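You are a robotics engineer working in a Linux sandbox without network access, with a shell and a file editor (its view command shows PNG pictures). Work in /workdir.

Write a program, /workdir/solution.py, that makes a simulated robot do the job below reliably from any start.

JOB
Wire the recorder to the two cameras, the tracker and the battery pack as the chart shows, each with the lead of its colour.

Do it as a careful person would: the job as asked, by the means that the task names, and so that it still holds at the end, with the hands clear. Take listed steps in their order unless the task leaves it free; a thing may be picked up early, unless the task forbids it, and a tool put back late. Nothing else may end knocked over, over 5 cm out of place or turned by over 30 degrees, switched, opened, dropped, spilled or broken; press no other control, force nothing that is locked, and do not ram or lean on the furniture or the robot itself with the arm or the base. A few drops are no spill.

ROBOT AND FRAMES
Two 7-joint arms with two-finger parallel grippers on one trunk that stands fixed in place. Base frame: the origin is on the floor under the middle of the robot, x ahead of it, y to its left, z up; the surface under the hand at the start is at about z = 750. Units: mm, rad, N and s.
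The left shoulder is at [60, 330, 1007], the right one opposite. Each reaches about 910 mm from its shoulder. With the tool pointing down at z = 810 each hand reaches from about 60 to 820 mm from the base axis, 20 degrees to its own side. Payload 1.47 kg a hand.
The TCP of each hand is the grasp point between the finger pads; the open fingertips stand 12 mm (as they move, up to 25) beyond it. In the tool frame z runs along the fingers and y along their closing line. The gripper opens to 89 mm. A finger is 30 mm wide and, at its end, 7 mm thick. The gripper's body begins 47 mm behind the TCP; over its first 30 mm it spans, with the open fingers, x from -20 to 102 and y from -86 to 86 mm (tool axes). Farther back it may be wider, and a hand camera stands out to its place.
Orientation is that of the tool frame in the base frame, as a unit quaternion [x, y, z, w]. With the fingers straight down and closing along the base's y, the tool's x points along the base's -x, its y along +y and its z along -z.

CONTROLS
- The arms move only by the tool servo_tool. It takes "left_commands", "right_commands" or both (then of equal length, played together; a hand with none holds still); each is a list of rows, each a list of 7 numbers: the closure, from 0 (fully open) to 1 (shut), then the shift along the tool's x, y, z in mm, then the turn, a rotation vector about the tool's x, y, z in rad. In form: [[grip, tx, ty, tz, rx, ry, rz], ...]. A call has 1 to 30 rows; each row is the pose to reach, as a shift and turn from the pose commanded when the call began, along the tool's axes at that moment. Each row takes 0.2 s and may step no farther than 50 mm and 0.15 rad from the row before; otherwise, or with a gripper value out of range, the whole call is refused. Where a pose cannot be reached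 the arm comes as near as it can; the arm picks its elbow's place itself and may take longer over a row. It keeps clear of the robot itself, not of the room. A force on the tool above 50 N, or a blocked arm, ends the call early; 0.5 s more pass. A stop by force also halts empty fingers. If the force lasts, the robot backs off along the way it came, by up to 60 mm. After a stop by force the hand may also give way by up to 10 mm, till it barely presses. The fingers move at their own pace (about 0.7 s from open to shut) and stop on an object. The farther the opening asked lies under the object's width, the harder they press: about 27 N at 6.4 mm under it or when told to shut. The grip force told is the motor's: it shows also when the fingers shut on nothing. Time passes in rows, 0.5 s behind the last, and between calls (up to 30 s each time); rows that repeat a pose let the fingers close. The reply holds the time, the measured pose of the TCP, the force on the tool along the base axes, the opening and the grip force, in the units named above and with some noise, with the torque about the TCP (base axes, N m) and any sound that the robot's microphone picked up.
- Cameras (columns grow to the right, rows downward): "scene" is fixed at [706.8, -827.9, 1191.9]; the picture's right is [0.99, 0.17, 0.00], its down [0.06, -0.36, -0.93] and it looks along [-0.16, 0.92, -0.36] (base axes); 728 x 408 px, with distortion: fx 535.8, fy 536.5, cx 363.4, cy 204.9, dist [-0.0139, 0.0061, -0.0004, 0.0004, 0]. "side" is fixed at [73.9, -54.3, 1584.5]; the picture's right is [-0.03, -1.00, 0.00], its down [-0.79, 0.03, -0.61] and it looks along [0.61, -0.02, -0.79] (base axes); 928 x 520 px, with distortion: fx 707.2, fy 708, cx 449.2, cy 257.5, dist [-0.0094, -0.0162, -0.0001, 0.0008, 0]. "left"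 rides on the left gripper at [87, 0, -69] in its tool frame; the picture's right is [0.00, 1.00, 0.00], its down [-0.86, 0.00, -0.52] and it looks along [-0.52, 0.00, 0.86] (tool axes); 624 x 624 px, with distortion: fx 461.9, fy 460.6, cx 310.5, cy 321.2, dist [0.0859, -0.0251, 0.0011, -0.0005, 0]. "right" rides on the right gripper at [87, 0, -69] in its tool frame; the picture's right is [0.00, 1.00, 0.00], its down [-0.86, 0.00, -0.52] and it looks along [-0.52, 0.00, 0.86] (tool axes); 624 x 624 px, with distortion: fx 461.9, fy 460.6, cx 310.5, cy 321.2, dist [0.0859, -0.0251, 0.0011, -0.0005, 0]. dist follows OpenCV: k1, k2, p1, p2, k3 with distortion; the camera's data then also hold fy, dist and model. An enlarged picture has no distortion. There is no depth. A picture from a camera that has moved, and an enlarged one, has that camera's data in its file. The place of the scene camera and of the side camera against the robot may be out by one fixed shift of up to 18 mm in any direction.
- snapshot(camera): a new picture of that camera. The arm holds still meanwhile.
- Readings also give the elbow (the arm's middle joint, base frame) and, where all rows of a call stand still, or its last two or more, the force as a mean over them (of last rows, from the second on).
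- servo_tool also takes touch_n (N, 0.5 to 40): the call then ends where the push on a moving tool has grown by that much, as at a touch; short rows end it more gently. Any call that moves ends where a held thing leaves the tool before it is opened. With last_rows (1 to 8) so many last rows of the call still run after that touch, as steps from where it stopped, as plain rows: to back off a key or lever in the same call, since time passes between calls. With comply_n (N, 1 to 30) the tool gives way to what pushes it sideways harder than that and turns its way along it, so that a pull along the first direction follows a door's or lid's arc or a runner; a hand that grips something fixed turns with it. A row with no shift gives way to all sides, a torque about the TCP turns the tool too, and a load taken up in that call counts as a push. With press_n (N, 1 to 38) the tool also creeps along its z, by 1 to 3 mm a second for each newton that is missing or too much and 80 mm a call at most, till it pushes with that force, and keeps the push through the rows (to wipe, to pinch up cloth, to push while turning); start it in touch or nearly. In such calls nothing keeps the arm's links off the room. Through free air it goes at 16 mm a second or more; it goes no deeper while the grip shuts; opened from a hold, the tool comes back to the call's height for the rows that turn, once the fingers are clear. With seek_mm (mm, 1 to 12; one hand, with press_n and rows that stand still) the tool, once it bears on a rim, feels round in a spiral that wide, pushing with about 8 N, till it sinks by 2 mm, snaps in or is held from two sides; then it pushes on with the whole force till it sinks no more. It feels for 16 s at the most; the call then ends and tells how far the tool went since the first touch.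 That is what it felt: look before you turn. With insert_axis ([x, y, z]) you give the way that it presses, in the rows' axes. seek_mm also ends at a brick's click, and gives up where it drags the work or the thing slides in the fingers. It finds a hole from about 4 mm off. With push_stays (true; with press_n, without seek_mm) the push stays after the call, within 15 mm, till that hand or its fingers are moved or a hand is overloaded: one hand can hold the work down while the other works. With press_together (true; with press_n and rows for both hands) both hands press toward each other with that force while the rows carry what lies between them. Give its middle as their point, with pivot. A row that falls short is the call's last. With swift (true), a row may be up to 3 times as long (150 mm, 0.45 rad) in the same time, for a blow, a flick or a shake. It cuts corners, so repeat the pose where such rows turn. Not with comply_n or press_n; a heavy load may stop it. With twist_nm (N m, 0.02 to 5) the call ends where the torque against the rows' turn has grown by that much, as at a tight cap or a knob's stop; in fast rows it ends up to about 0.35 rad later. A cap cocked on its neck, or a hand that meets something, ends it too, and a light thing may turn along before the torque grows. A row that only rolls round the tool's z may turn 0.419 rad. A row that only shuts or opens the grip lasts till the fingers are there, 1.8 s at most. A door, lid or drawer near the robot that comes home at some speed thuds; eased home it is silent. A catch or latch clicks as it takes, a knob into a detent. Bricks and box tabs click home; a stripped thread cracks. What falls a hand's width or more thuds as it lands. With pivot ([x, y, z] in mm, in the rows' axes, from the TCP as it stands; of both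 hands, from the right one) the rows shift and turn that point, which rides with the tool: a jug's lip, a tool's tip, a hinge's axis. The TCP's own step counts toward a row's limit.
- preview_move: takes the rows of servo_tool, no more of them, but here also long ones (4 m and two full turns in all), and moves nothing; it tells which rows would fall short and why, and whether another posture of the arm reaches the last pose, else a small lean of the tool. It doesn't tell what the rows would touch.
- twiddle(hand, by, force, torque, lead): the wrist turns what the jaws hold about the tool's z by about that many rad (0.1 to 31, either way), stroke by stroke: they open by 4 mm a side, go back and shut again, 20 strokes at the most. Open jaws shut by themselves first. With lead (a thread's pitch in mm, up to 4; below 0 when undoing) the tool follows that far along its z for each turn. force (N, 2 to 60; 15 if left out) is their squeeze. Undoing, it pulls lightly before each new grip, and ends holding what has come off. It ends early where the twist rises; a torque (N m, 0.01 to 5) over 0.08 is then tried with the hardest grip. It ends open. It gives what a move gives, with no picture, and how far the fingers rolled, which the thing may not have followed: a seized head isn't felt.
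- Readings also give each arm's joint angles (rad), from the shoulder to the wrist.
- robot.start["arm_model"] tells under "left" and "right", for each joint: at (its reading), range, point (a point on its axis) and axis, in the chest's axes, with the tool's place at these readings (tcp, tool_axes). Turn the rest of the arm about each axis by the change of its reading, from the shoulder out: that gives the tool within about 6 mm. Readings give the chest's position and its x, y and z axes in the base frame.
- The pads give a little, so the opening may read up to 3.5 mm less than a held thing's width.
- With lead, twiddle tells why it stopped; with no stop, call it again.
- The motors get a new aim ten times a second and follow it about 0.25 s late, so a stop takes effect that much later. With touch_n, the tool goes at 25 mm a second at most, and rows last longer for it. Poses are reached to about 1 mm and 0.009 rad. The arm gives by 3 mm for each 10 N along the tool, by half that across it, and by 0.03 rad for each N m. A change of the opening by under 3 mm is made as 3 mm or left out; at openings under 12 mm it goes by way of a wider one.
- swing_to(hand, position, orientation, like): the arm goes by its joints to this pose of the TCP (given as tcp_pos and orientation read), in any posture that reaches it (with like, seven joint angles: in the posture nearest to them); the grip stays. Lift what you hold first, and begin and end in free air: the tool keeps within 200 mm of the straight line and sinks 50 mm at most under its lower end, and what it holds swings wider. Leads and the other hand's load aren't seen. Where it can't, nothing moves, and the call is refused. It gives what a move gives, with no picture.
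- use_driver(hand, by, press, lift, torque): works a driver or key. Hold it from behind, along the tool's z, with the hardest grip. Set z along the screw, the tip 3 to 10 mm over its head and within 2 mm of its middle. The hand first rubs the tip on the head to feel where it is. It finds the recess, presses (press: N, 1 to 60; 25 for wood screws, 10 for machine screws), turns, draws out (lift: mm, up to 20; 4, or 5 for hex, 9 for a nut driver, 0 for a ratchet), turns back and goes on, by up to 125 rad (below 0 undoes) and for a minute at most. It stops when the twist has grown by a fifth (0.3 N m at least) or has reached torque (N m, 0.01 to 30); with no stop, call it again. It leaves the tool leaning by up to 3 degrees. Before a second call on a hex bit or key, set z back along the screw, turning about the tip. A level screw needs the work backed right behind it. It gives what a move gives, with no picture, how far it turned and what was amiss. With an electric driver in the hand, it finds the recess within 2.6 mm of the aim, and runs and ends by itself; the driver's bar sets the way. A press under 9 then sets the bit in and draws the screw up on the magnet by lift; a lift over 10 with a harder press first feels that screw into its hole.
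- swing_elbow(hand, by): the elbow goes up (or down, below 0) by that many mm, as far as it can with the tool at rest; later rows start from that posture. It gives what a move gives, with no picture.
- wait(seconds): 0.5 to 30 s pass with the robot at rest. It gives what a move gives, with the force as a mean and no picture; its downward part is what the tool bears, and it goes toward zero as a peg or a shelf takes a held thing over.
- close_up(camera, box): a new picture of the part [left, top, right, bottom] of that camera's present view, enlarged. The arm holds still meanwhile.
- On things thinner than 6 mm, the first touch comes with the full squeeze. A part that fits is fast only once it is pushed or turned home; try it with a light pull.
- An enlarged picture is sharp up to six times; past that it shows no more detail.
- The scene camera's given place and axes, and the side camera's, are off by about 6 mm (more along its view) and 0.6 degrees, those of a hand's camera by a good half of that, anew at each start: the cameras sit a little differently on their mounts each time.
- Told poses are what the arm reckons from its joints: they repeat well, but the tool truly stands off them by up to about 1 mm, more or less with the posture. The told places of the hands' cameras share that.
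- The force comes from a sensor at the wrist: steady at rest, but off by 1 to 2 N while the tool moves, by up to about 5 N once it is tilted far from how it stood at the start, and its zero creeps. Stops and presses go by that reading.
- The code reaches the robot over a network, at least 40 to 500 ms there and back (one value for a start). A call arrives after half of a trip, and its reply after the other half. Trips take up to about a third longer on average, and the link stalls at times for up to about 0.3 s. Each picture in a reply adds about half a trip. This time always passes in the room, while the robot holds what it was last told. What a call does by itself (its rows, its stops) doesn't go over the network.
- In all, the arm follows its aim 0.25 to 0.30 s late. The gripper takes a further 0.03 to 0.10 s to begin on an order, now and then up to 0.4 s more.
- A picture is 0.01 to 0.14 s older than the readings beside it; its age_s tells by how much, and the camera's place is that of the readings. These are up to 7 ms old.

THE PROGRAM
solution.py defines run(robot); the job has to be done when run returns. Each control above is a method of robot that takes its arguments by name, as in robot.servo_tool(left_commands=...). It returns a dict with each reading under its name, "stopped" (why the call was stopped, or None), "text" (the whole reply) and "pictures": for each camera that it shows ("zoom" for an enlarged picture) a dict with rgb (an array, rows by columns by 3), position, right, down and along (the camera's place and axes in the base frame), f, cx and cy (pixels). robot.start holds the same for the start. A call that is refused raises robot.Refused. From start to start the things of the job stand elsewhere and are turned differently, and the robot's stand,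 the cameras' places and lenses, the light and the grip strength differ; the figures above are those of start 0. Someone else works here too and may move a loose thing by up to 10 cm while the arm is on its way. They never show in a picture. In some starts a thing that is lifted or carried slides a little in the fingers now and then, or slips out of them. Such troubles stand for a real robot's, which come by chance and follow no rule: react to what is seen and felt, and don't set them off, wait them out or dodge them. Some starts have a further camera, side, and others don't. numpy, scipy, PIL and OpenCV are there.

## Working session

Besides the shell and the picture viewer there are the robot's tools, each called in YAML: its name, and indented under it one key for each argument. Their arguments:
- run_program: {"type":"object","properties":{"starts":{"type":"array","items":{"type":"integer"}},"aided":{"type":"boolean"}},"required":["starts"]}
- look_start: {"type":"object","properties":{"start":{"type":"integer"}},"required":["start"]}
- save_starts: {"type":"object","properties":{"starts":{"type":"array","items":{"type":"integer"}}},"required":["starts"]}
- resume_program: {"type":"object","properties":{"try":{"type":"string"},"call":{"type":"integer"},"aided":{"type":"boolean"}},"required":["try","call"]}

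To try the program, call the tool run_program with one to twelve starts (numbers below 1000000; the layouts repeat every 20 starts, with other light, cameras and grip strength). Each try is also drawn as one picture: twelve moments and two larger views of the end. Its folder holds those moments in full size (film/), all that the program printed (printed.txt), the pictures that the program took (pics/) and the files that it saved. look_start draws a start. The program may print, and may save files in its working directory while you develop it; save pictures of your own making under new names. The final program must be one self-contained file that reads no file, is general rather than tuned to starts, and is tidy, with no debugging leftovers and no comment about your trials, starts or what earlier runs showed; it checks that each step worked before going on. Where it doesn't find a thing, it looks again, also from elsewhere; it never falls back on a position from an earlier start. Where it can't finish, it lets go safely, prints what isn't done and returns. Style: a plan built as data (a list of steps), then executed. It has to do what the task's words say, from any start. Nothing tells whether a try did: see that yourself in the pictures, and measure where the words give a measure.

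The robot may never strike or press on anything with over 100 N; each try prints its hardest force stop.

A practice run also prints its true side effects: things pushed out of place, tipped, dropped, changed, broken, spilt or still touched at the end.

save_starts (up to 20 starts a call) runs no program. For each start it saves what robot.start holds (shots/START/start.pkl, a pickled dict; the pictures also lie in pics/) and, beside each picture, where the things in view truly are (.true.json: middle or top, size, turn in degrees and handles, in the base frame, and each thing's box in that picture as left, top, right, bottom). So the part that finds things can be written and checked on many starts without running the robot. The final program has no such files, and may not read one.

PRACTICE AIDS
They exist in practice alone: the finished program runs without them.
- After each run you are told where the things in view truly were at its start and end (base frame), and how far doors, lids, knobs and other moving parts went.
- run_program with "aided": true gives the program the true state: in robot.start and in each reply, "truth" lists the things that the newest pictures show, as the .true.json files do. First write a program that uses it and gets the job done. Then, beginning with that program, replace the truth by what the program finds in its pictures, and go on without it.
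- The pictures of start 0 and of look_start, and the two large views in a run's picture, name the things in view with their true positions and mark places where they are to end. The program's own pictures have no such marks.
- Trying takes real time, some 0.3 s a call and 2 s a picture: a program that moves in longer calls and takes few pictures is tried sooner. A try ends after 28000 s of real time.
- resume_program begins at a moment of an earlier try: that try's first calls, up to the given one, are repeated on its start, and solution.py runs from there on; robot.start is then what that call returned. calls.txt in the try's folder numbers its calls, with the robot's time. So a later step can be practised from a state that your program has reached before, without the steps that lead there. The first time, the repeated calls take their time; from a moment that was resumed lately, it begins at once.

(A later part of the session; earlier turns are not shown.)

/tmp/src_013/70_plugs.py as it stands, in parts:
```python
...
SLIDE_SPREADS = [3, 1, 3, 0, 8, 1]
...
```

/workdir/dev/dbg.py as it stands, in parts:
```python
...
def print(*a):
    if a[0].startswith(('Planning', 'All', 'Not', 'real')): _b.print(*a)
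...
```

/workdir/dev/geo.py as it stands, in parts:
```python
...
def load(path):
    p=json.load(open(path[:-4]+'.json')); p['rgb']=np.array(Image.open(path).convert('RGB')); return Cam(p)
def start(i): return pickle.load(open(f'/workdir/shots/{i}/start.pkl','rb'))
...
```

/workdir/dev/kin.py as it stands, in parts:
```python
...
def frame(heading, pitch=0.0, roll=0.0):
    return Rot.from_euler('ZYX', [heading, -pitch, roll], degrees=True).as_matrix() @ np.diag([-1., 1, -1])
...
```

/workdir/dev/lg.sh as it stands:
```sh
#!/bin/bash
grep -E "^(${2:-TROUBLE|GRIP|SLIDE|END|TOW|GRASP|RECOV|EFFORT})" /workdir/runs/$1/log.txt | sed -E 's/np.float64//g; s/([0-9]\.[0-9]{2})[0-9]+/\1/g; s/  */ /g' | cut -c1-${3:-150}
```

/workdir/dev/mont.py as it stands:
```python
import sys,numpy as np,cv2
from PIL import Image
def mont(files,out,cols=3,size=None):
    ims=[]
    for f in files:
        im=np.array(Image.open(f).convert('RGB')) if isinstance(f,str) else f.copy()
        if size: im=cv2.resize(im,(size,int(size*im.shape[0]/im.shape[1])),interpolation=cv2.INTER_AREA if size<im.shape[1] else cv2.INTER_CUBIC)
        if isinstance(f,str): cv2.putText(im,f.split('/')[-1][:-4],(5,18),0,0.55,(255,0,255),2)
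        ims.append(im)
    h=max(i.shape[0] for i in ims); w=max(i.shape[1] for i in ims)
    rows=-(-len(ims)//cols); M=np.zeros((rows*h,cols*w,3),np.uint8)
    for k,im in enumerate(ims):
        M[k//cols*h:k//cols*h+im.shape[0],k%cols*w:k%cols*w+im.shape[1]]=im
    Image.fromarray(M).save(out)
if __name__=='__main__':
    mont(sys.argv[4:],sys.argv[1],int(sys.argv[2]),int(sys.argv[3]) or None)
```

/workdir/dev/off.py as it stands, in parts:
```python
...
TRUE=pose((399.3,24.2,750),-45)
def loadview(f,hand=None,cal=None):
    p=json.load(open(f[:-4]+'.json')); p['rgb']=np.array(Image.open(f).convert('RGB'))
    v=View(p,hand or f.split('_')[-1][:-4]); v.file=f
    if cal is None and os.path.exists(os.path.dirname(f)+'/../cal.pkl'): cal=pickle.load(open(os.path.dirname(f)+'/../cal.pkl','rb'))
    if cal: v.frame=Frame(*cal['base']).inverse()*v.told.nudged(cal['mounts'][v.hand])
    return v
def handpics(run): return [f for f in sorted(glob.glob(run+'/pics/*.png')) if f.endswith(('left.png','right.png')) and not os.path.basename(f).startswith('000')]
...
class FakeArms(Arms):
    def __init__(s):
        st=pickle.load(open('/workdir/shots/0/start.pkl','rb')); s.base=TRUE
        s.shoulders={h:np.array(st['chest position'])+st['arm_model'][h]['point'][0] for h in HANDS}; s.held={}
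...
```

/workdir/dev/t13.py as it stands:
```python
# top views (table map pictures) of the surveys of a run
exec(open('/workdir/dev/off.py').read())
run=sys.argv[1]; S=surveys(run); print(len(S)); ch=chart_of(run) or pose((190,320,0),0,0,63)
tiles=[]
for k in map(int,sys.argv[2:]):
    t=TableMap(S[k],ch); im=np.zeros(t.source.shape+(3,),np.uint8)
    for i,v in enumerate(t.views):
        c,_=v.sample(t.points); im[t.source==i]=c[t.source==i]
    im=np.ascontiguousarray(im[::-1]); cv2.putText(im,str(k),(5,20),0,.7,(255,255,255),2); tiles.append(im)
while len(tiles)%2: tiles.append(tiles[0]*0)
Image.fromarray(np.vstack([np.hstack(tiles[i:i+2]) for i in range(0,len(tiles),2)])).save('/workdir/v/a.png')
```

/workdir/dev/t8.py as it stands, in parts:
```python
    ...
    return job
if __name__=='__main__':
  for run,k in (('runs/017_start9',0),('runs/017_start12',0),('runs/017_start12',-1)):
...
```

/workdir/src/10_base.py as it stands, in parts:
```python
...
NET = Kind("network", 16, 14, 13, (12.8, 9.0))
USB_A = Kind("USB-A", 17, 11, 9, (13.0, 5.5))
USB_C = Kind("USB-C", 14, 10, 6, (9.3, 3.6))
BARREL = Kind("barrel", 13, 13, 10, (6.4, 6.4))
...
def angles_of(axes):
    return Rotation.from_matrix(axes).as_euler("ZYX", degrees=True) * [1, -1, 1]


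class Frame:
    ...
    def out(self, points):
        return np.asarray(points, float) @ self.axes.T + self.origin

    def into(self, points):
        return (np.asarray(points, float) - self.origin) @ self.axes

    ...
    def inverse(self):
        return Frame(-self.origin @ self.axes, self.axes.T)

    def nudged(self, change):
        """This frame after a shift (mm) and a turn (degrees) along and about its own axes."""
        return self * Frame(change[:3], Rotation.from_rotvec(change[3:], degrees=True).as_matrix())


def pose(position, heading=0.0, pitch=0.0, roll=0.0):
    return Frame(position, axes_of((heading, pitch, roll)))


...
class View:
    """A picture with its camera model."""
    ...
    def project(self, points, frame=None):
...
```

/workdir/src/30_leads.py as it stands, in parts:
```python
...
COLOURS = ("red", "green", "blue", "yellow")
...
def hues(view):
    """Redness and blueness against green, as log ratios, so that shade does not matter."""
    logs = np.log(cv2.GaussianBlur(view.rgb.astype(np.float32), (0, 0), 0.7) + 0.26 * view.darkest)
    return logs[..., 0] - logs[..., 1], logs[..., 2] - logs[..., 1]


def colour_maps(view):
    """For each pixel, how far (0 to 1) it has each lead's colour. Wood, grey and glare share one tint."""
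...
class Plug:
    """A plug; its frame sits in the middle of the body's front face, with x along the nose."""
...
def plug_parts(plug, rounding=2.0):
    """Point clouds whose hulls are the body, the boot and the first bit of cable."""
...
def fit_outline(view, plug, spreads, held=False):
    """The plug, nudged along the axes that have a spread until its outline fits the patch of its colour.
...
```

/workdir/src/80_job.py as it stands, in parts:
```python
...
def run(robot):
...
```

View /workdir/v/a.png

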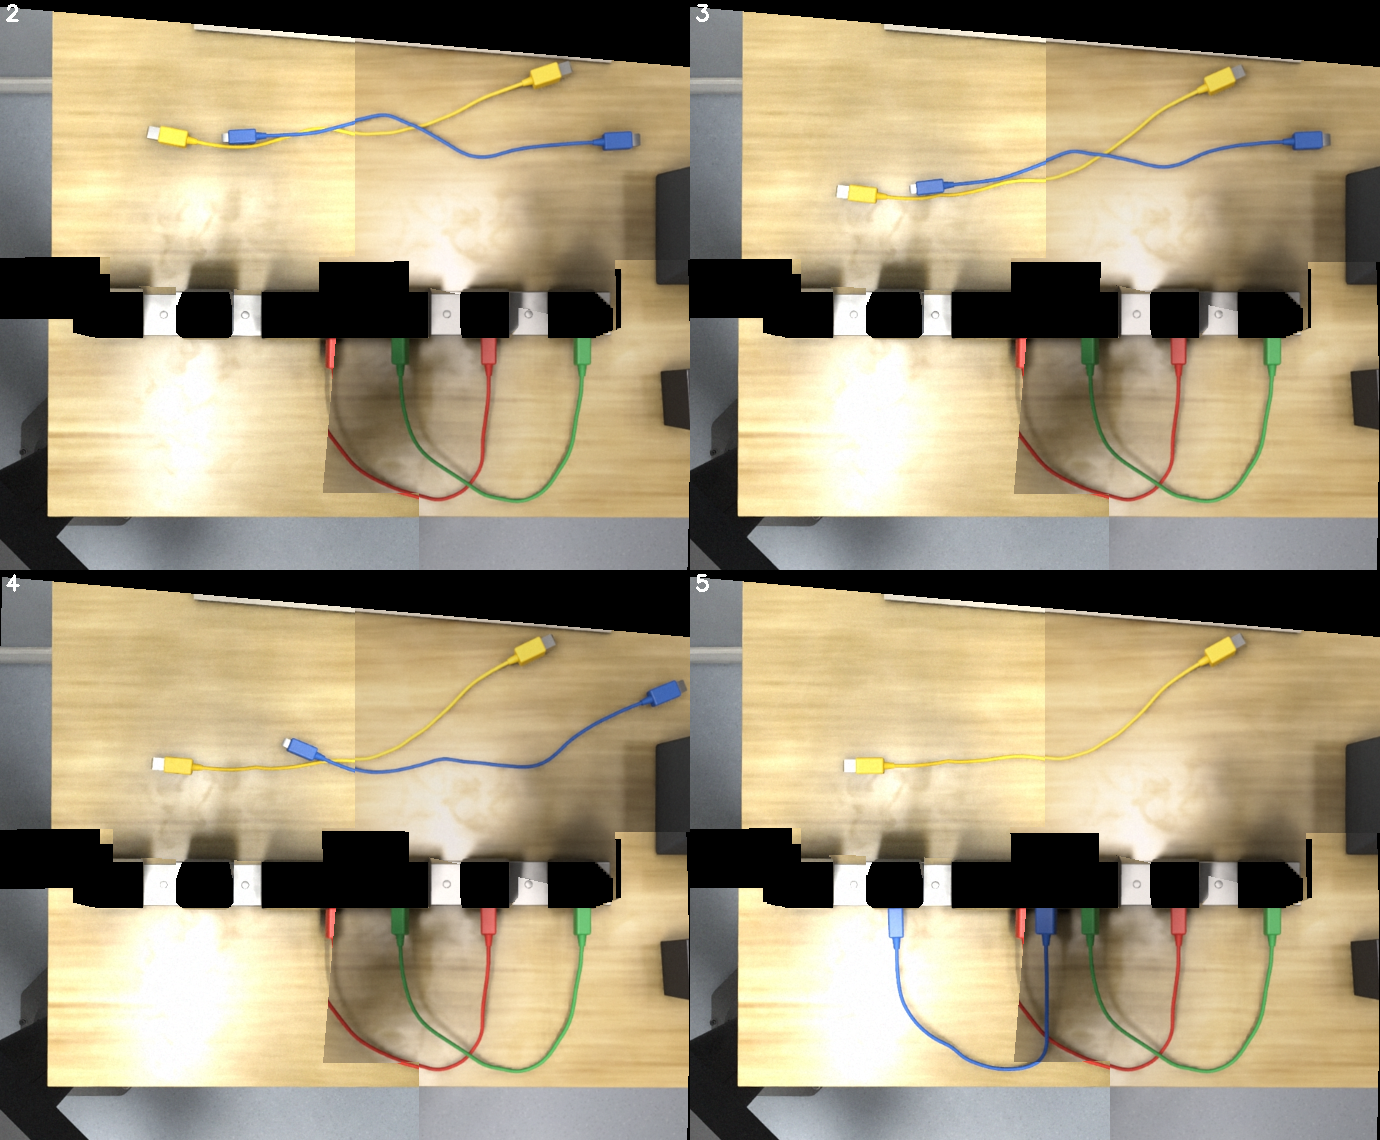

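```bash
cd /workdir; python3 dev/t13.py runs/020_start29 0 1; cp v/a.png v/b.png; python3 - <<'EOF'
exec(open('/workdir/dev/off.py').read())
fs=handpics('/workdir/runs/020_start29')
print([f[-13:] for f in fs[13:30]])
mont(fs[14:20]+fs[24:26],'/workdir/v/c.png',4,345)
a=np.array(Image.open('/workdir/v/b.png'))[:400]; c=np.array(Image.open('/workdir/v/c.png'))
Image.fromarray(np.vstack([a,c])).save('/workdir/v/a.png')
EOF
awk '/STEP lay the yellow/,/TROUBLE/' runs/020_start29/log.txt | grep -E '^ +T .+|^SEEN|^TOW' | cut -c1-200
```

```text
5
['/068_left.png', '085_right.png', '088_right.png', '096_right.png', '103_right.png', '115_right.png', '118_right.png', '125_right.png', '129_right.png', '134_right.png', '145_right.png', '156_right.png', '167_right.png', '179_right.png', '200_right.png', '203_right.png', '/271_left.png']
SEEN yellow network False [-20.49 158.6    7.  ] -172.0896791043763 0.11854228772415046
     T y [347.8 190.6 7.0] 10 t89; y [-20.6 158.7 82.0] 188 t90; g [102.5 157.3 7.0] 185 t89
TOW [353.05 193.79   7.  ] [240.28 152.75   7.  ] 200
     T y [259.4 110.7 9.0] 15 t78; y [-57.3 42.8 192.0] 200 t90; g [62.9 143.2 12.0] 114 t65; g [391.7 148.1 6.0] 18 t90
SEEN yellow network False [259.88 109.5    7.  ] 18.281292979389658 0.16411232047018262
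SEEN yellow network False [259.97 110.04   7.  ] 14.911373064808586 0.13266979579118351
TOW [258.53 109.65   7.  ] [230.33 119.91   7.  ] 160
     T y [248.1 141.8 10.0] 347 t76; y [-68.7 228.0 191.0] 160 t90; g [18.3 162.3 12.0] 173 t63; g [382.5 143.2 6.0] 9 t90
SEEN yellow network False [248.5  141.59   7.  ] -15.73539505231491 0.15339887138507796
TOW [247.06 142.     7.  ] [228.26 148.84   7.  ] 160
     T y [238.9 153.8 9.0] 345 t79; y [-69.4 257.0 192.0] 160 t90; g [11.2 165.1 11.0] 183 t71; g [376.1 141.1 6.0] 2 t90
SEEN yellow network False [239.22 153.44   7.  ] -16.38664187821159 0.13727987062814478
TOW [306. 170.   0.] [256. 170.   0.] 180
     T y [199.3 228.7 10.0] 193 t95; y [-60.9 169.4 191.0] 180 t90; b [72.8 225.2 5.0] 183 t90; g [113.1 139.7 6.0] 24 t90; g [147.7 211.1 7.0] 22 t90
SEEN yellow network False [197.83 229.16   7.  ] 53.54679676159915 0.21306749979593595
SEEN yellow network True [200.09 228.04   8.  ] 49.330268123307086 0.14402981646018262
TOW [199.11 226.9    8.  ] [108.48 184.64   8.  ] 205
     T y [98.9 149.6 7.0] 20 t90; y [-178.3 50.6 192.0] 205 t90; g [114.5 139.7 6.0] 17 t90; g [131.5 210.4 7.0] 69 t90
SEEN yellow network False [100.11 149.02   7.  ] 19.285611572047475 0.13504233003523217
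SEEN yellow network False [100.17 149.4    7.  ] 19.8613380433901 0.0957150935057845
     T y [-179.0 49.9 192.0] 205 t90
SEEN yellow network False [100.33 149.59   7.  ] 19.932032771349732 0.09145273085584413
     T y [98.2 150.3 7.0] 20 t90
SEEN yellow network False [100.24 149.27   7.  ] 19.87518448322175 0.10326348686832029
SEEN yellow network False [100.06 149.9    7.  ] 19.71123378660205 0.1014166496289212
     T g [115.2 138.9 6.0] 16 t90
SEEN yellow network False [100.08 149.48   7.  ] 19.71087858281864 0.1298676755163565
     T g [115.9 139.7 6.0] 15 t90
SEEN yellow network False [100.15 149.86   7.  ] 19.83564721032502 0.1116991235233225
```

View /workdir/v/a.png

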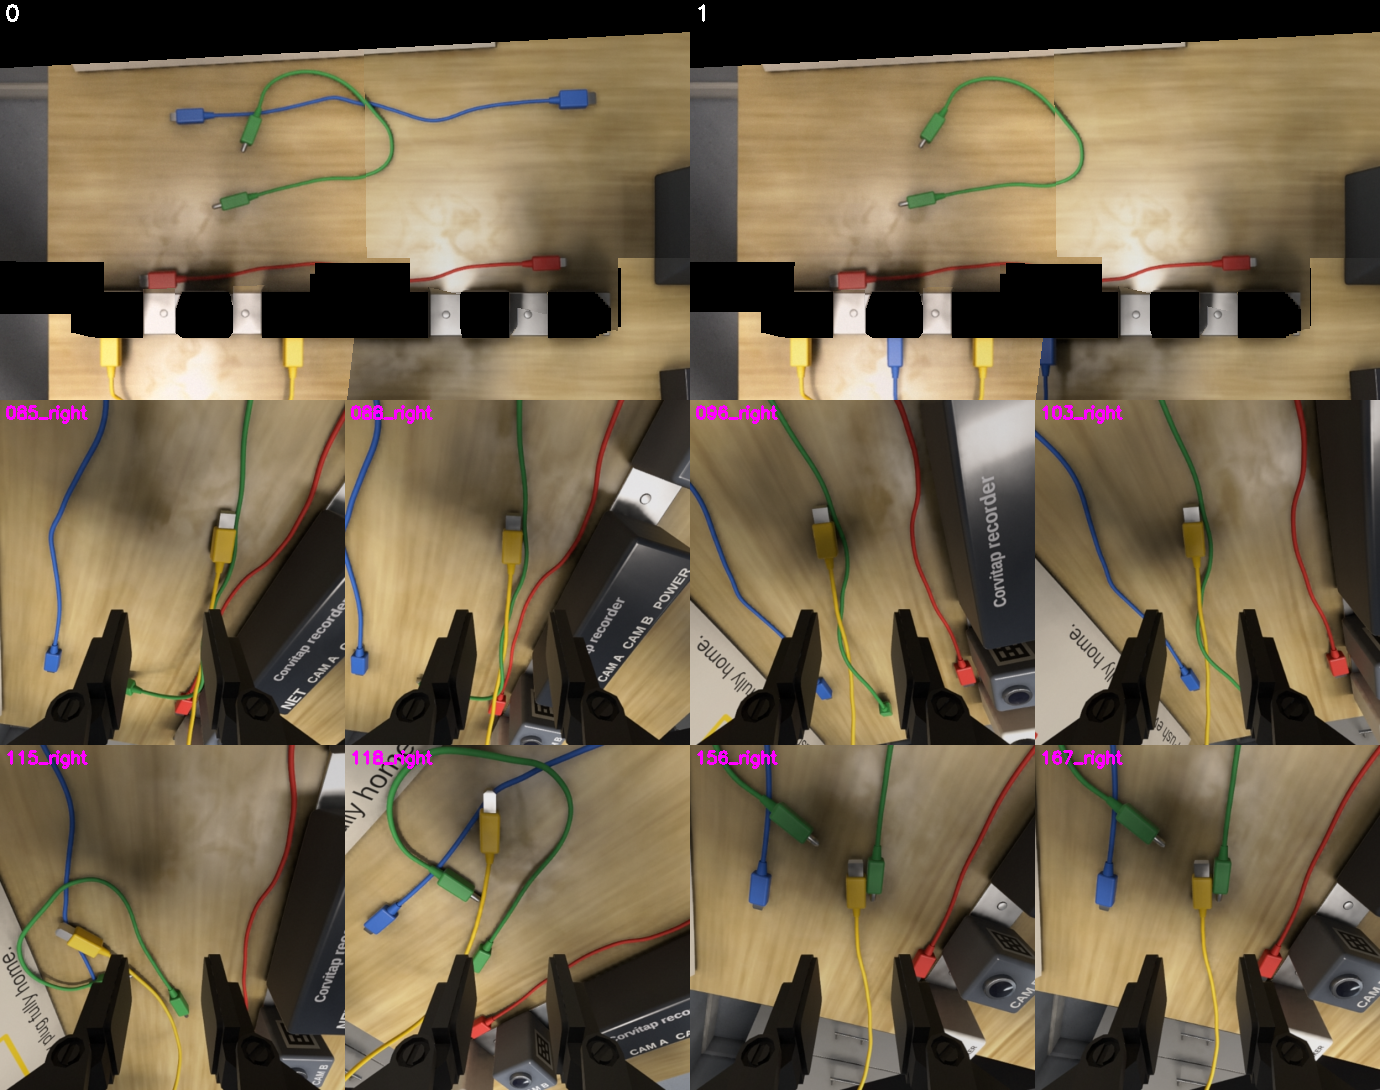

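```bash
cd /workdir; for s in 21 23 26; do echo == $s; dev/lg.sh 020_start$s 'STEP lay|STEP plug|TROUBLE|GRIP|SLIDE|END|TOW|GRASP|RECOV|DRAG' 130 | sed 's/array//g' | awk '/^END False/{n++; next} /^END/{print $0, "after", n; n=0; next} {if(n){print "  fails", n; n=0}; print}' | grep -vE '^GRASP.* -[0-9.]+$' ; done
```

```text
== 21
STEP lay the red lead ready
GRASP [ 22.37 107.55 28.58] [179.72 -0. 8. ] 28 0.79
GRIP left USB-A 17.7 [ 20.81 0. -23.54] 0.2 0.2 [ 0.72 1.58 -0.52] [ 1.88 0.52 -0.01] 0.19
TOW [395.24 103.64 5. ] [346. 112.32 5. ] 170
GRIP right USB-C 13.9 [-20.16 0. -21.05] 1.2 0.11 [-1.74 -0.37 -0.5 ] [179.94 -1.96 0. ] 0.1
STEP plug it into the recorder CAM A socket
SLIDE left [-0.42 0. -0.09] -0.49 0.19
END True True [205.44 9.08 36. ] [-1.27 3.11 0.1 ] after 2
STEP plug it into the camera A socket
SLIDE right [-0.16 -0. 0.13] -0.15 0.10
END True True [365.01 7.25 35.81] [ 2.12 5.09 -4.4 ] after 2
STEP lay the blue lead ready
GRIP left USB-C 13.9 [ 20.51 0. -20.7 ] 0.4 0.17 [ 1.36 0.22 -1.23] [-0.14 -1.02 0. ] 0.15
TOW [439.2 238.46 5.5 ] [257.94 153.94 5.5 ] 205
TOW [239.93 204.46 5.5 ] [222.61 194.46 5.5 ] 210
TOW [226.5 204.79 5.5 ] [165.88 169.79 5.5 ] 210
TOW [306. 115. 0.] [286. 115. 0.] 180
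GRASP [247.71 98.55 28.58] [175.24 -0. 8. ] 28 0.79
GRIP right USB-A 17.7 [-20.31 0. -23.23] 1.2 0.21 [-2.28 -1.23 0.55] [-179.29 -0.73 0. ] 0.2
STEP plug it into the camera B socket
SLIDE left [-0.38 0. 0.19] 0.11 0.12
END True True [85.17 5.51 35.8 ] [0.64 2.47 4. ] after 0
STEP plug it into the recorder CAM B socket
SLIDE right [-0.46 -0. 0.31] 0.11 0.17
  fails 11
GRIP right USB-A 17.2 [-19.22 0. -22.41] -0.7 0.21 [-1.33 -0.31 -2.23] [179.79 -7.79 -0. ] 0.09
SLIDE right [ 0.03 0. -0.25] -0.48 0.10
  fails 11
GRIP right USB-A 17.2 [-19.92 -0. -21.73] -0.5 0.22 [-1.61 0.02 -1.89] [179.1 -7.29 -0.02] 0.11
SLIDE right [ 0.19 0. -0.03] -0.00 0.11
END True True [244.81 9.42 35.14] [ 0.85 5.23 -1.9 ] after 4
STEP lay the green lead ready
GRIP left barrel 13.3 [ 19.73 0. -19.35] 0.5 0.1 [ 1.98 0.31 -0.94] [ 0.15 1.44 -0. ] 0.09
TOW [483.24 201.73 6.5 ] [280.4 147.38 6.5 ] 195
TOW [296.36 138.17 6.5 ] [239.98 158.69 6.5 ] 160
GRIP right barrel 13.3 [-19.59 -0. -18.94] 1.5 0.11 [-1.57 -0.22 -0.69] [179.82 -1.53 -0. ] 0.1
STEP plug it into the recorder POWER socket
SLIDE left [ 0.09 0. -0.07] 0.60 0.10
END True True [285.57 8.81 36.4 ] [-2.26 1.27 2. ] after 0
STEP plug it into the battery socket
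SLIDE right [ 0.09 -0. -0.28] -0.39 0.09
END True True [449.91 10.77 35.91] [ 1.77 4.88 -1.6 ] after 0
STEP lay the yellow lead ready
GRIP left network 16.0 [ 19.35 -0. -19.11] 0.5 0.14 [ 2.32 0.06 -1.43] [-0.3 0.98 0. ] 0.09
TOW [351.24 187.86 7. ] [257.27 153.66 7. ] 200
GRIP right network 16.0 [-20.35 0. -19.17] 1.5 0.12 [-1.83 -0.49 -1.07] [-179.96 -2.57 0. ] 0.1
STEP plug it into the tracker socket
SLIDE left [ 0.62 0. -0.35] 1.21 0.12
END True True [ 0.29 12.17 35.83] [-1.55 3.82 3.4 ] after 0
STEP plug it into the recorder NET socket
SLIDE right [ 0.18 -0. -0.39] -0.17 0.12
END True True [164.72 13.55 35.69] [ 1.28 5.66 -2.6 ] after 0
== 23
STEP lay the red lead ready
GRASP [ 22.8 112.39 28.58] [172.82 -0. 8. ] 28 0.79
GRIP left USB-A 17.5 [ 19.84 0. -23.5 ] -1.3 0.19 [-1.08 0.93 -0.03] [ 1.75 0.75 -0.01] 0.18
TOW [395.82 61.81 5. ] [254.86 113.11 5. ] 160
GRIP right USB-C 14.0 [-20.09 -0. -22.98] -1.4 0.16 [-0.19 -0.23 -0.79] [-179.73 -4.25 0.01] 0.12
STEP plug it into the recorder CAM A socket
SLIDE left [-0.47 0. 0.01] -0.59 0.18
END True True [204.62 10.39 36.39] [-0.43 2.83 2.3 ] after 4
STEP plug it into the camera A socket
SLIDE right [-0.22 -0. 0.17] -0.08 0.10
END True True [364.57 7.81 35.59] [ 4.24 6.51 -2.1 ] after 4
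STEP lay the green lead ready
GRIP left barrel 13.3 [ 20.13 0. -19.94] -2.3 0.11 [-1.04 -0.37 -0.85] [-0.21 0.95 0. ] 0.09
TOW [470.86 167.74 6.5 ] [316.31 126.32 6.5 ] 195
GRIP right barrel 13.3 [-19.88 0. -19.69] -1.0 0.14 [ 0.26 -0.07 -1.4 ] [-179.98 -4.05 0. ] 0.1
STEP plug it into the recorder POWER socket
SLIDE left [ 0.32 0. -0.2 ] 0.69 0.09
END True True [284.55 11.12 36.2 ] [-2.12 1.84 2.3 ] after 0
STEP plug it into the battery socket
SLIDE right [ 0.07 -0. -0.22] -0.28 0.09
END True True [449.82 11.63 36.25] [ 3.67 7.07 -2.9 ] after 0
STEP lay the yellow lead ready
GRIP left network 16.1 [ 20.22 0. -18.41] -1.3 0.12 [-0.09 -0.28 -0.65] [-0.04 1.36 0. ] 0.1
TOW [356.49 200.45 7. ] [243.73 159.41 7. ] 200
GRIP right network 16.1 [-19.57 0. -19.48] -0.0 0.13 [-0.2 -0.34 -1.27] [-179.54 -2.53 0.01] 0.12
STEP plug it into the tracker socket
SLIDE left [ 0.46 0. -0.32] 0.62 0.13
END True True [-0.1 13.31 35.88] [-0.57 3.25 1.7 ] after 0
STEP plug it into the recorder NET socket
SLIDE right [-0.33 -0. -0.28] -0.74 0.16
END True True [164.84 14.49 35.79] [ 0.77 7.85 -2.2 ] after 0
STEP lay the blue lead ready
GRIP left USB-C 14.3 [ 19.54 0. -22.21] -1.9 0.27 [-10.75 0.4 4.22] [ -0.13 -17.3 0.01] 0.26
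TOW [413.4 237.26 5.5 ] [250.27 161.19 5.5 ] 205
GRIP right USB-A 17.1 [-20.19 0. -20.11] -0.3 0.12 [ 0.1 -0.34 -0.78] [-179.48 -2.2 0.01] 0.11
STEP plug it into the camera B socket
SLIDE left [1.88 0. 0.93] 6.42 0.15
  fails 11
GRIP left USB-C 14.0 [ 20.56 -0. -21.5 ] -2.2 0.25 [-4.21 -0.06 0.41] [-0.14 -6.17 -0.01] 0.24
SLIDE left [0.36 0. 0.12] 1.52 0.14
END True True [84.61 7.15 36.16] [1.2 2.33 2.4 ] after 0
STEP plug it into the recorder CAM B socket
SLIDE right [ 0.3 -0. -0.39] -0.25 0.11
END True True [244.85 10.83 35.94] [ 1.06 6.72 -3.4 ] after 0
== 26
STEP lay the green lead ready
GRIP left barrel 13.3 [ 19.71 -0. -19.59] 0.1 0.1 [ 1.04 0.16 -0.44] [0.23 0.82 0. ] 0.1
TOW [340.49 152.54 6.5 ] [292.2 139.6 6.5] 195
GRIP right barrel 13.3 [-19.71 -0. -19.81] 2.2 0.11 [-2.66 -0.44 -1.08] [-179.53 -2.32 0. ] 0.08
STEP plug it into the recorder POWER socket
SLIDE left [0.16 0. 0. ] 0.70 0.10
END True True [285.23 9.06 35.86] [-0.99 1.42 1.6 ] after 
STEP plug it into the battery socket
SLIDE right [ 0.7 -0. -0.1] 2.42 0.11
END True True [449.88 9.35 35.84] [ 3.19 4.59 -3.1 ] after 0
STEP lay the red lead ready
GRASP [ -1.37 105.53 29.73] [179.74 -0. 12. ] 28 4.79
GRIP left USB-A 17.7 [ 20.66 -0. -24.9 ] -0.3 0.28 [ 0.36 1.72 -0.48] [ 2.67 0.97 -0.02] 0.27
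TOW [371.81 98.98 5. ] [293.02 112.87 5. ] 170
GRIP right USB-C 14.5 [-20.13 -0. -22.15] 1.7 0.14 [-2.52 -0.43 -0.72] [-179.6 -3.15 0.01] 0.12
STEP plug it into the recorder CAM A socket
SLIDE left [-0.69 0. -0.02] -0.72 0.25
END True True [204.75 10.02 36.61] [-3.11 2.41 2.4 ] after 10
STEP plug it into the camera A socket
SLIDE right [ 0.26 -0. 0.16] 4.28 0.10
END True True [365.17 5.95 35.17] [ 1.35 4.45 -1.5 ] after 0
STEP lay the yellow lead ready
GRIP left network 16.0 [ 19.63 -0. -18.81] -0.2 0.17 [ 1.51 0. -1.38] [-0.03 0.24 -0. ] 0.12
TOW [348.88 196.03 7. ] [245.51 158.4 7. ] 200
GRIP right network 16.0 [-20.4 -0. -19.22] 2.3 0.12 [-2.21 -0.23 -0.97] [-180. -1.77 0. ] 0.11
STEP plug it into the tracker socket
SLIDE left [-0.87 0. 1.88] 8.83 0.12
GRIP left network 16.0 [ 20.64 0. -19.06] -0.2 0.19 [ 1.61 0.23 -1.53] [ 0.32 -0.2 0. ] 0.14
SLIDE left [0.52 0. 0.1 ] 1.51 0.12
END True True [-0.06 12.44 36.04] [-1.97 4.25 2.9 ] after 0
STEP plug it into the recorder NET socket
SLIDE right [ 0.81 -0. 0.19] 3.97 0.15
END True True [164.98 13.28 35.58] [ 0.71 3.53 -3.4 ] after 2
STEP lay the blue lead ready
GRASP [ 87.02 245.7 28.89] [160.96 -0. -12. ] 20 9.12
GRIP left USB-C 14.8 [ 20.14 0. -24.86] -0.2 0.31 [-5.05 -0.02 1.67] [-0.33 -9.8 0.01] 0.31
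TOW [460.13 211.1 5.5 ] [257.29 156.75 5.5 ] 195
GRIP right USB-A 17.2 [-20.05 0. -20.21] 3.3 0.13 [-2.97 -0.31 -0.73] [179.97 -0.97 0. ] 0.12
STEP plug it into the camera B socket
SLIDE left [-0.21 0. 0.21] 1.74 0.22
END True True [84.98 7.08 36.56] [-3.39 4.53 1.3 ] after 2
STEP plug it into the recorder CAM B socket
SLIDE right [ 0.62 -0. -0.2 ] 1.77 0.13
END True True [244.89 8.5 35.92] [ 0.71 4.81 -0.1 ] after 0
```

```bash
cd /workdir; python3 -c "
import json;d=json.load(open('shots/0/pics/000_left.true.json'));print(str(d)[:900])"; awk '/STEP plug it into the recorder CAM B/,/STEP check/' runs/020_start21/log.txt | sed -E 's/  */ /g' | awk '/^PUSH/{last=$0; next} /^END/{print "   last", last; next} /^ T .+|^SLIDE|^GRIP|^SEEN|^GRASP/{print; next} /find_socket \||pick \|/{print}' | cut -c1-150 | grep -v 'shift<push'
```

```text
{'time_s': 0.0, 'things': [{'name': 'yellow lead', 'centre': [623.0, 4.0, 753.0], 'corners': [[482.0, 97.0, 757.0], [482.0, 97.0, 757.0], [764.0, -88.0, 757.0], [764.0, -88.0, 757.0]], 'top_z': 757.0, 'box': [88, 264, 195, 419]}, {'name': 'yellow plug', 'centre': [783.0, -101.0, 757.0], 'size': [16.0, 14.0, 51.0], 'yaw': -126.0, 'tilt': 90, 'foot_top_z': [750.0, 764.0]}, {'name': 'yellow plug', 'centre': [462.0, 110.0, 757.0], 'size': [16.0, 14.0, 51.0], 'yaw': 57.0, 'tilt': 90, 'foot_top_z': [750.0, 764.0], 'box': [189, 205, 231, 267]}, {'name': 'red lead', 'centre': [638.0, -93.0, 752.0], 'corners': [[505.0, 12.0, 755.0], [505.0, 12.0, 755.0], [771.0, -197.0, 755.0], [771.0, -197.0, 755.0]], 'top_z': 755.0, 'box': [-14, 290, 90, 432]}, {'name': 'red plug', 'centre': [488.0, 25.0, 755.0], 'size': [17.0, 11.0, 47.0], 'yaw': 52.0, 'tilt': 90, 'foot_top_z': [750.0, 761.0], 'box': [82, 241,
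399s 271 try_move<move<find_socket | R [244.9 -53.4 94.0] [-90.1 0.1 0.2] F[0.3 -0.1 -0.1] w17.7/28 q[0.8 -0.6] e[50 -372 527]
 T b [244.6 -48.4 70.0] 90 t90; b [84.8 -15.9 36.0] 90 t90
SLIDE right [-0.46 -0. 0.31] 0.11213826537298865 0.1749462708784083
401s 273 try_move<move<find_socket | R [245.2 -44.1 57.8] [-90.1 0.0 0.1] F[0.4 -0.4 0.0] w17.7/28 q[0.7 -0.6] e[56 -347 514]
   last PUSH [245.16 3.33 35.39] [ -1.85 -14. 5.4 ]
   last PUSH [245.45 1.11 32.46] [ -1.42 -13.01 3.1 ]
   last PUSH [245.06 3.89 35.41] [ -1.92 -15.34 4.3 ]
   last PUSH [247.4 1.42 33.33] [ -1.78 -15.77 4.6 ]
   last PUSH [244.64 4.21 34.92] [ -1.85 -23.19 4.5 ]
   last PUSH [245.56 1.73 31.24] [ -1.49 -12.8 2.6 ]
   last PUSH [244.85 4.27 35.54] [ -1.56 -13.15 2.4 ]
   last PUSH [246.63 1.7 32.71] [ -1.56 -14.99 4. ]
   last PUSH [243.73 2.3 34.12] [ -2.13 -13.43 6.5 ]
   last PUSH [247.09 1.91 35.31] [ -1.35 -15.63 4.4 ]
   last PUSH [244.69 6.63 35.83] [ -2.42 -21.64 5.5 ]
 T r [365.5 -15.2 36.0] 90 t91; b [246.0 -49.9 7.0] 93 t84; b [84.1 -15.2 36.0] 90 t90
SEEN blue USB-A False [244.44 -49.95 5.5 ] 92.30107062909322 0.08288751230560648
GRASP [246.18 -55.39 27.3 ] [-87.7 -0. -4. ] 28 -3.2
526s 401 jaws<close_on<pick | R [245.0 -87.6 134.5] [-90.3 0.1 0.3] F[-0.1 -0.1 0.4] w28.1/0 q[0.9 -0.5] e[43 -418 544]
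533s 405 jaws<close_on<pick | R [246.1 -54.7 28.3] [-87.9 0.3 -4.1] F[0.5 -0.4 0.4] w17.2/28 q[0.7 -0.7] e[68 -336 505]
535s 406 try_move<move<pick | R [251.6 -55.2 102.8] [-87.9 0.3 -4.1] F[0.2 -0.1 0.0] w17.2/28 q[0.9 -0.7] e[59 -372 525]
 T b [250.2 -49.9 82.0] 92 t83
GRIP right USB-A 17.2 [-19.22 0. -22.41] -0.7 0.21 [-1.33 -0.31 -2.23] [179.79 -7.79 -0. ] 0.09
537s 408 try_move<move<find_socket | R [245.9 -52.9 93.0] [-89.8 0.1 -0.0] F[0.2 -0.1 0.4] w17.2/28 q[0.8 -0.6] e[53 -372 527]
 T b [244.6 -47.0 72.0] 90 t84
SLIDE right [ 0.03 0. -0.25] -0.48264799801340824 0.105549878261277
540s 410 try_move<move<find_socket | R [244.3 -41.2 57.6] [-90.2 0.2 -0.1] F[0.0 0.0 0.1] w17.2/28 q[0.7 -0.6] e[54 -345 513]
   last PUSH [244.73 4.32 36.23] [ -1.43 -24.18 4.1 ]
   last PUSH [245.73 0.18 32.68] [ -1.99 -14.71 5.2 ]
   last PUSH [244.89 4.44 36.19] [ -1.64 -23.12 4.1 ]
   last PUSH [246.9 0.17 33.79] [ -1.42 -15.98 4.3 ]
   last PUSH [243.86 1.11 34.72] [ -1.14 -15.98 5. ]
   last PUSH [245.89 -0. 30.84] [ -1.14 -12.59 2.7 ]
   last PUSH [244.79 4.35 36.27] [ -2.56 -22.77 4.1 ]
   last PUSH [246.87 0.47 32.81] [ -0.93 -15.49 3.9 ]
   last PUSH [243.34 0.32 32.57] [ -1.35 -12.8 3.7 ]
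   last PUSH [247.46 0.45 34.69] [ -1.71 -15.13 4.5 ]
   last PUSH [244.66 4.28 36.57] [ -1.92 -23.26 4.7 ]
 T b [246.0 -48.4 7.0] 94 t84
SEEN blue USB-A False [244.98 -48.29 5.5 ] 93.35016883459461 0.08694216332942789
GRASP [246.83 -53.7 27.3 ] [-86.65 -0. -4. ] 28 -3.2
669s 545 jaws<close_on<pick | R [245.0 -87.0 134.9] [-90.0 0.5 0.0] F[0.3 0.1 0.6] w28.1/0 q[0.9 -0.6] e[43 -417 544]
676s 549 jaws<close_on<pick | R [247.8 -53.7 27.5] [-86.9 0.2 -4.1] F[0.3 -0.3 1.4] w17.7/28 q[0.7 -0.8] e[68 -334 504]
678s 550 try_move<move<pick | R [251.9 -53.8 103.1] [-86.9 0.2 -4.2] F[0.0 -0.1 0.8] w17.2/28 q[0.9 -0.7] e[58 -370 525]
 T b [250.2 -48.4 83.0] 93 t84
GRIP right USB-A 17.2 [-19.92 -0. -21.73] -0.5 0.22 [-1.61 0.02 -1.89] [179.1 -7.29 -0.02] 0.11
680s 552 try_move<move<find_socket | R [245.9 -52.9 91.9] [-89.7 -0.2 0.3] F[0.3 0.1 0.7] w17.2/28 q[0.8 -0.6] e[51 -372 527]
 T b [246.0 -47.0 72.0] 90 t84
SLIDE right [ 0.19 0. -0.03] -0.004435212659485932 0.11017898834043241
682s 554 try_move<move<find_socket | R [244.9 -42.9 56.9] [-90.2 0.3 0.0] F[0.3 0.4 0.5] w17.2/28 q[0.7 -0.6] e[53 -345 513]
   last PUSH [244.64 0.41 34.43] [ -1.63 -12.09 3.8 ]
   last PUSH [245.29 1.09 34.2 ] [ -1.63 -13.93 5.1 ]
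   last PUSH [244.99 3.3 35.33] [ -1.77 -12.09 3. ]
   last PUSH [244.94 5.39 35.32] [ -2.7 -21.07 5.2 ]
   last PUSH [244.95 9.34 34.9 ] [ 0.7 -14.43 1.3 ]
```

```bash
cd /workdir; cat > dev/t14.py <<'EOF'
# data set of in-hand pictures
exec(open('/workdir/dev/off.py').read())
import re
KN={k.name:k for k in (NET,USB_A,USB_C,BARREL)}
num=lambda s:[float(x) for x in re.findall(r'-?\d+\.?\d*',s)]
def inhand(run):
    L=open(run+'/log.txt').read().split('\n'); zs=sorted(glob.glob(run+'/pics/*zoom*.png')); out=[]; cur={}; H={}; T={}; k=0; col=None
    cal=pickle.load(open(run+'/cal.pkl','rb')); st=pickle.load(open('/workdir/shots/0/start.pkl','rb'))
    for i,l in enumerate(L):
        if l.startswith('SEEN'): col=l.split()[1]
        for h,p,a in re.findall(r'\| ([LR]) \[(.*?)\] \[(.*?)\]',l): H[h]=pose(num(p),*num(a))
        if l.startswith('     T '):
            for c,p,y,t in re.findall(r'(\w) \[(.*?)\] (\d+) t(\d+)',l): T.setdefault(c,[]).append((np.array(num(p)),float(y),float(t)))
        if l.startswith(('GRIP','SLIDE')):
            hand=l.split()[1]
            if l.startswith('GRIP'): cur[hand]=(col,KN[l.split()[2]],num(re.search(r'\[(.*?)\]',l)[1]),float(l.split()[3]),H[hand[0].upper()])
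            c,kind,org,w,Hg=cur[hand]; Hh=H[hand[0].upper()]
            tr=[t for t in T.get(c[0],[]) if np.linalg.norm(Hh.into(t[0])-[0,0,-20])<20]
            f=zs[k]; k+=1
            p=json.load(open(f[:-4]+'.json')); p['rgb']=np.array(Image.open(f).convert('RGB')); v=View(p,hand,darkest=12); v.file=f
            s0=json.load(open(run+f'/pics/000_{hand}.json')); s0['rgb']=None
            cam=CAM[hand] if 0 else None
            v.frame=(TRUE*Hh).inverse()*v.told.nudged(cal['mounts'][hand]); v.frame0=v.frame
            truth=None
            if tr:
                c0,y,t=tr[-1]; truth=Hh.inverse()*pose(c0,y,t-90)*pose(((38-kind.nose)/2,0,0))
            out.append(dict(run=run[-11:],tag=l.split()[0],hand=hand,colour=c,kind=kind,org=org,w=w,view=v,truth=truth,lean=angles_of(Hg.axes)[1:]))
    return out
def allsets():
    D=[]
    for r in sorted(glob.glob('/workdir/runs/*')):
        if r.split('/')[-1]>='019' and os.path.exists(r+'/cal.pkl'): D+=inhand(r)
    return D
def show(v,plug,size=260,text=''):
    im=np.clip(v.rgb.astype(np.float32)*2.0,0,255).astype(np.uint8); S=size/im.shape[0]; im=cv2.resize(im,(size,size),interpolation=cv2.INTER_AREA)
    for p in plug_parts(plug): cv2.polylines(im,[(cv2.convexHull((v.project(plug.frame.out(p))*S).astype(np.float32))*16).astype(np.int32)],True,(255,0,255),1,cv2.LINE_AA,4)
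    cv2.putText(im,text,(3,14),0,.45,(255,255,255),1); return im
if __name__=='__main__':
    D=[d for d in allsets() if d['kind'] is USB_C and d['hand']=='left' and d['tag']=='GRIP']; print(len(D)); tiles=[];t2=[]
    for d in D[4:14]:
        plug=Plug(d['colour'],d['kind'],pose(d['org'],0)); v=d['view']
        seen=fit_outline(v,fit_outline(v,plug,[6,1,0,0,0,1],held=True),SLIDE_SPREADS,held=True)
        tiles.append(show(v,seen,text=f"{d['run'][-7:]} {angles_of(seen.frame.axes)[1]:.0f} {seen.misfit:.2f}"))
        t2.append(cv2.resize(np.repeat((colour_maps(v)[...,COLOURS.index(d['colour'])]*255).astype(np.uint8)[...,None],3,-1),(260,260)))
    mont(tiles[:5]+t2[:5]+tiles[5:]+t2[5:],'/workdir/v/a.png',5)
EOF
python3 dev/t14.py
```

```text
13
```

View /workdir/v/a.png

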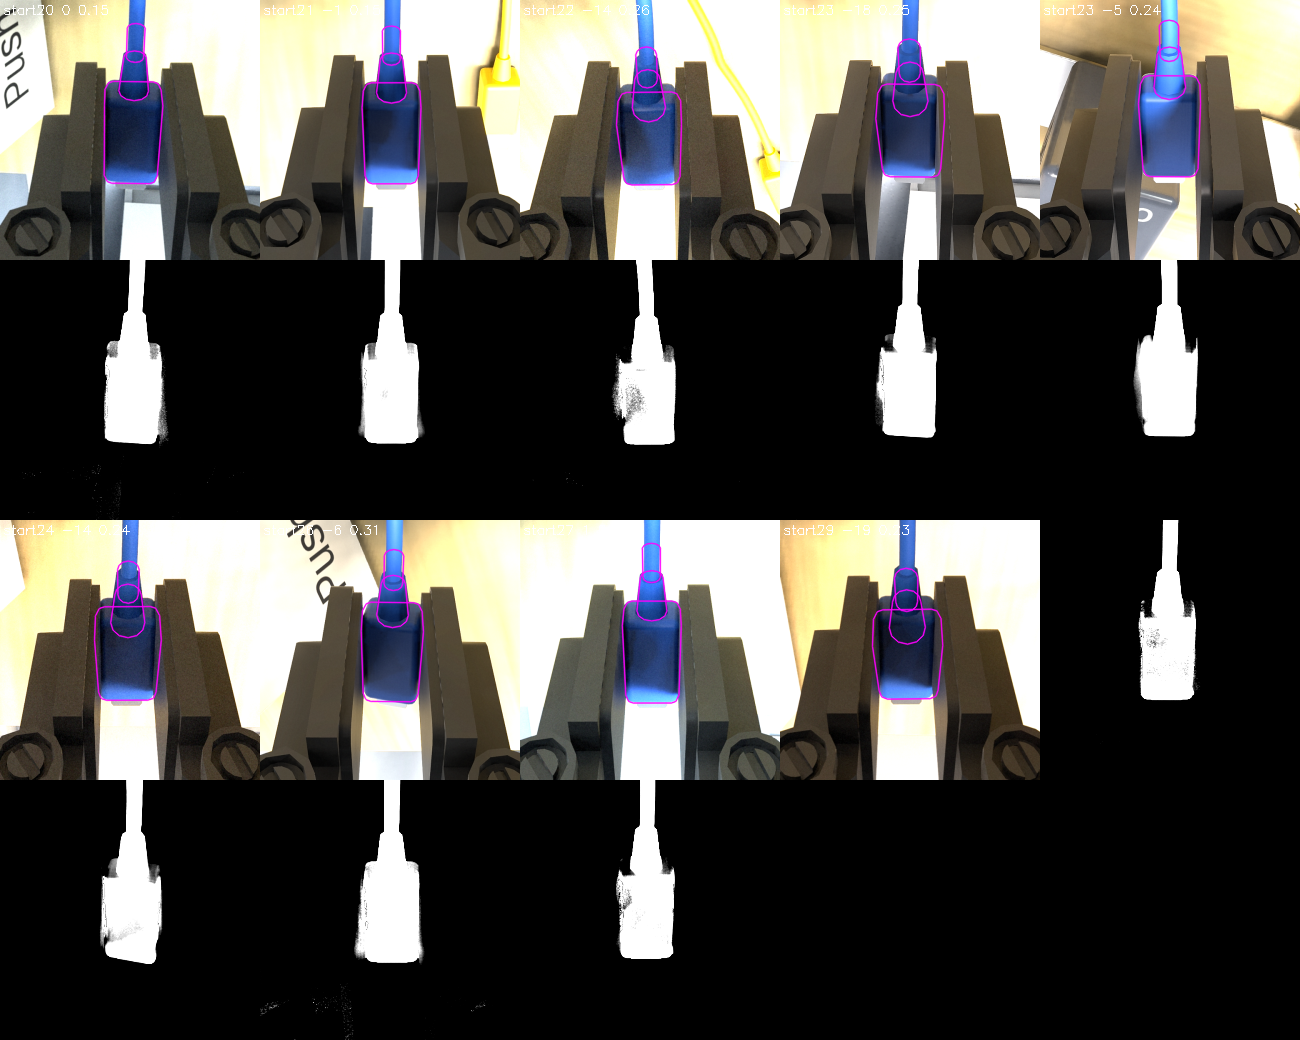

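```bash
cd /workdir; cat > dev/t15.py <<'EOF'
exec(open('/workdir/dev/t14.py').read().split("if __name__")[0])
D=[d for d in allsets() if d['colour']=='blue' and d['hand']=='left' and d['tag']=='GRIP']
for d in D:
    v=d['view']; plug=Plug(d['colour'],d['kind'],pose(d['org'],0)); seen=fit_outline(v,plug,[6,1,0,0,0,1],held=True)
    r,b=hues(v); out=[]
    for name,pts in (('sh',[(-28,y,-2.5) for y in (-5,5)]),('top',[(-16,y,5) for y in (-3,3)]),('fing',[(-32,y,5) for y in (-13,13)])):
        px=v.project(seen.frame.out(pts)).astype(int)
        c=np.mean([v.rgb[y-3:y+4,x-3:x+4].reshape(-1,3).mean(0) for x,y in px],0); rr=np.mean([r[y-3:y+4,x-3:x+4].mean() for x,y in px]); bb=np.mean([b[y-3:y+4,x-3:x+4].mean() for x,y in px])
        out.append(f'{name} {c.round().astype(int)} b-r {bb-rr:.2f} b {bb:.2f}')
    print(d['run'],' | '.join(out))
EOF
python3 dev/t15.py
```

```text
019_start12 sh [47 53 70] b-r 0.38 b 0.27 | top [16 20 32] b-r 0.62 b 0.43 | fing [49 44 35] b-r -0.31 b -0.20
019_start14 sh [44 51 69] b-r 0.42 b 0.28 | top [18 25 44] b-r 0.81 b 0.51 | fing [49 43 33] b-r -0.36 b -0.25
019_start17 sh [44 49 64] b-r 0.35 b 0.25 | top [14 19 34] b-r 0.74 b 0.50 | fing [44 38 29] b-r -0.38 b -0.26
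/019_start5 sh [42 50 63] b-r 0.36 b 0.22 | top [18 26 43] b-r 0.77 b 0.47 | fing [42 38 30] b-r -0.32 b -0.22
020_start20 sh [38 46 61] b-r 0.44 b 0.27 | top [11 17 32] b-r 0.92 b 0.54 | fing [40 37 30] b-r -0.27 b -0.21
020_start21 sh [38 45 60] b-r 0.41 b 0.27 | top [17 24 41] b-r 0.78 b 0.50 | fing [42 38 30] b-r -0.32 b -0.21
020_start22 sh [54 59 71] b-r 0.24 b 0.17 | top [25 33 55] b-r 0.70 b 0.44 | fing [49 42 31] b-r -0.42 b -0.28
020_start23 sh [53 57 71] b-r 0.28 b 0.21 | top [18 24 40] b-r 0.71 b 0.47 | fing [50 44 35] b-r -0.34 b -0.22
020_start23 sh [61 64 81] b-r 0.26 b 0.20 | top [31 41 68] b-r 0.74 b 0.47 | fing [53 46 36] b-r -0.35 b -0.22
020_start24 sh [39 41 51] b-r 0.26 b 0.22 | top [17 23 38] b-r 0.69 b 0.46 | fing [40 33 23] b-r -0.50 b -0.33
020_start26 sh [59 62 69] b-r 0.21 b 0.13 | top [20 26 41] b-r 0.65 b 0.42 | fing [43 38 29] b-r -0.37 b -0.25
020_start27 sh [48 61 86] b-r 0.57 b 0.33 | top [19 30 53] b-r 0.92 b 0.53 | fing [50 49 41] b-r -0.19 b -0.18
020_start29 sh [37 40 49] b-r 0.26 b 0.19 | top [13 16 27] b-r 0.65 b 0.47 | fing [40 33 23] b-r -0.49 b -0.30
```

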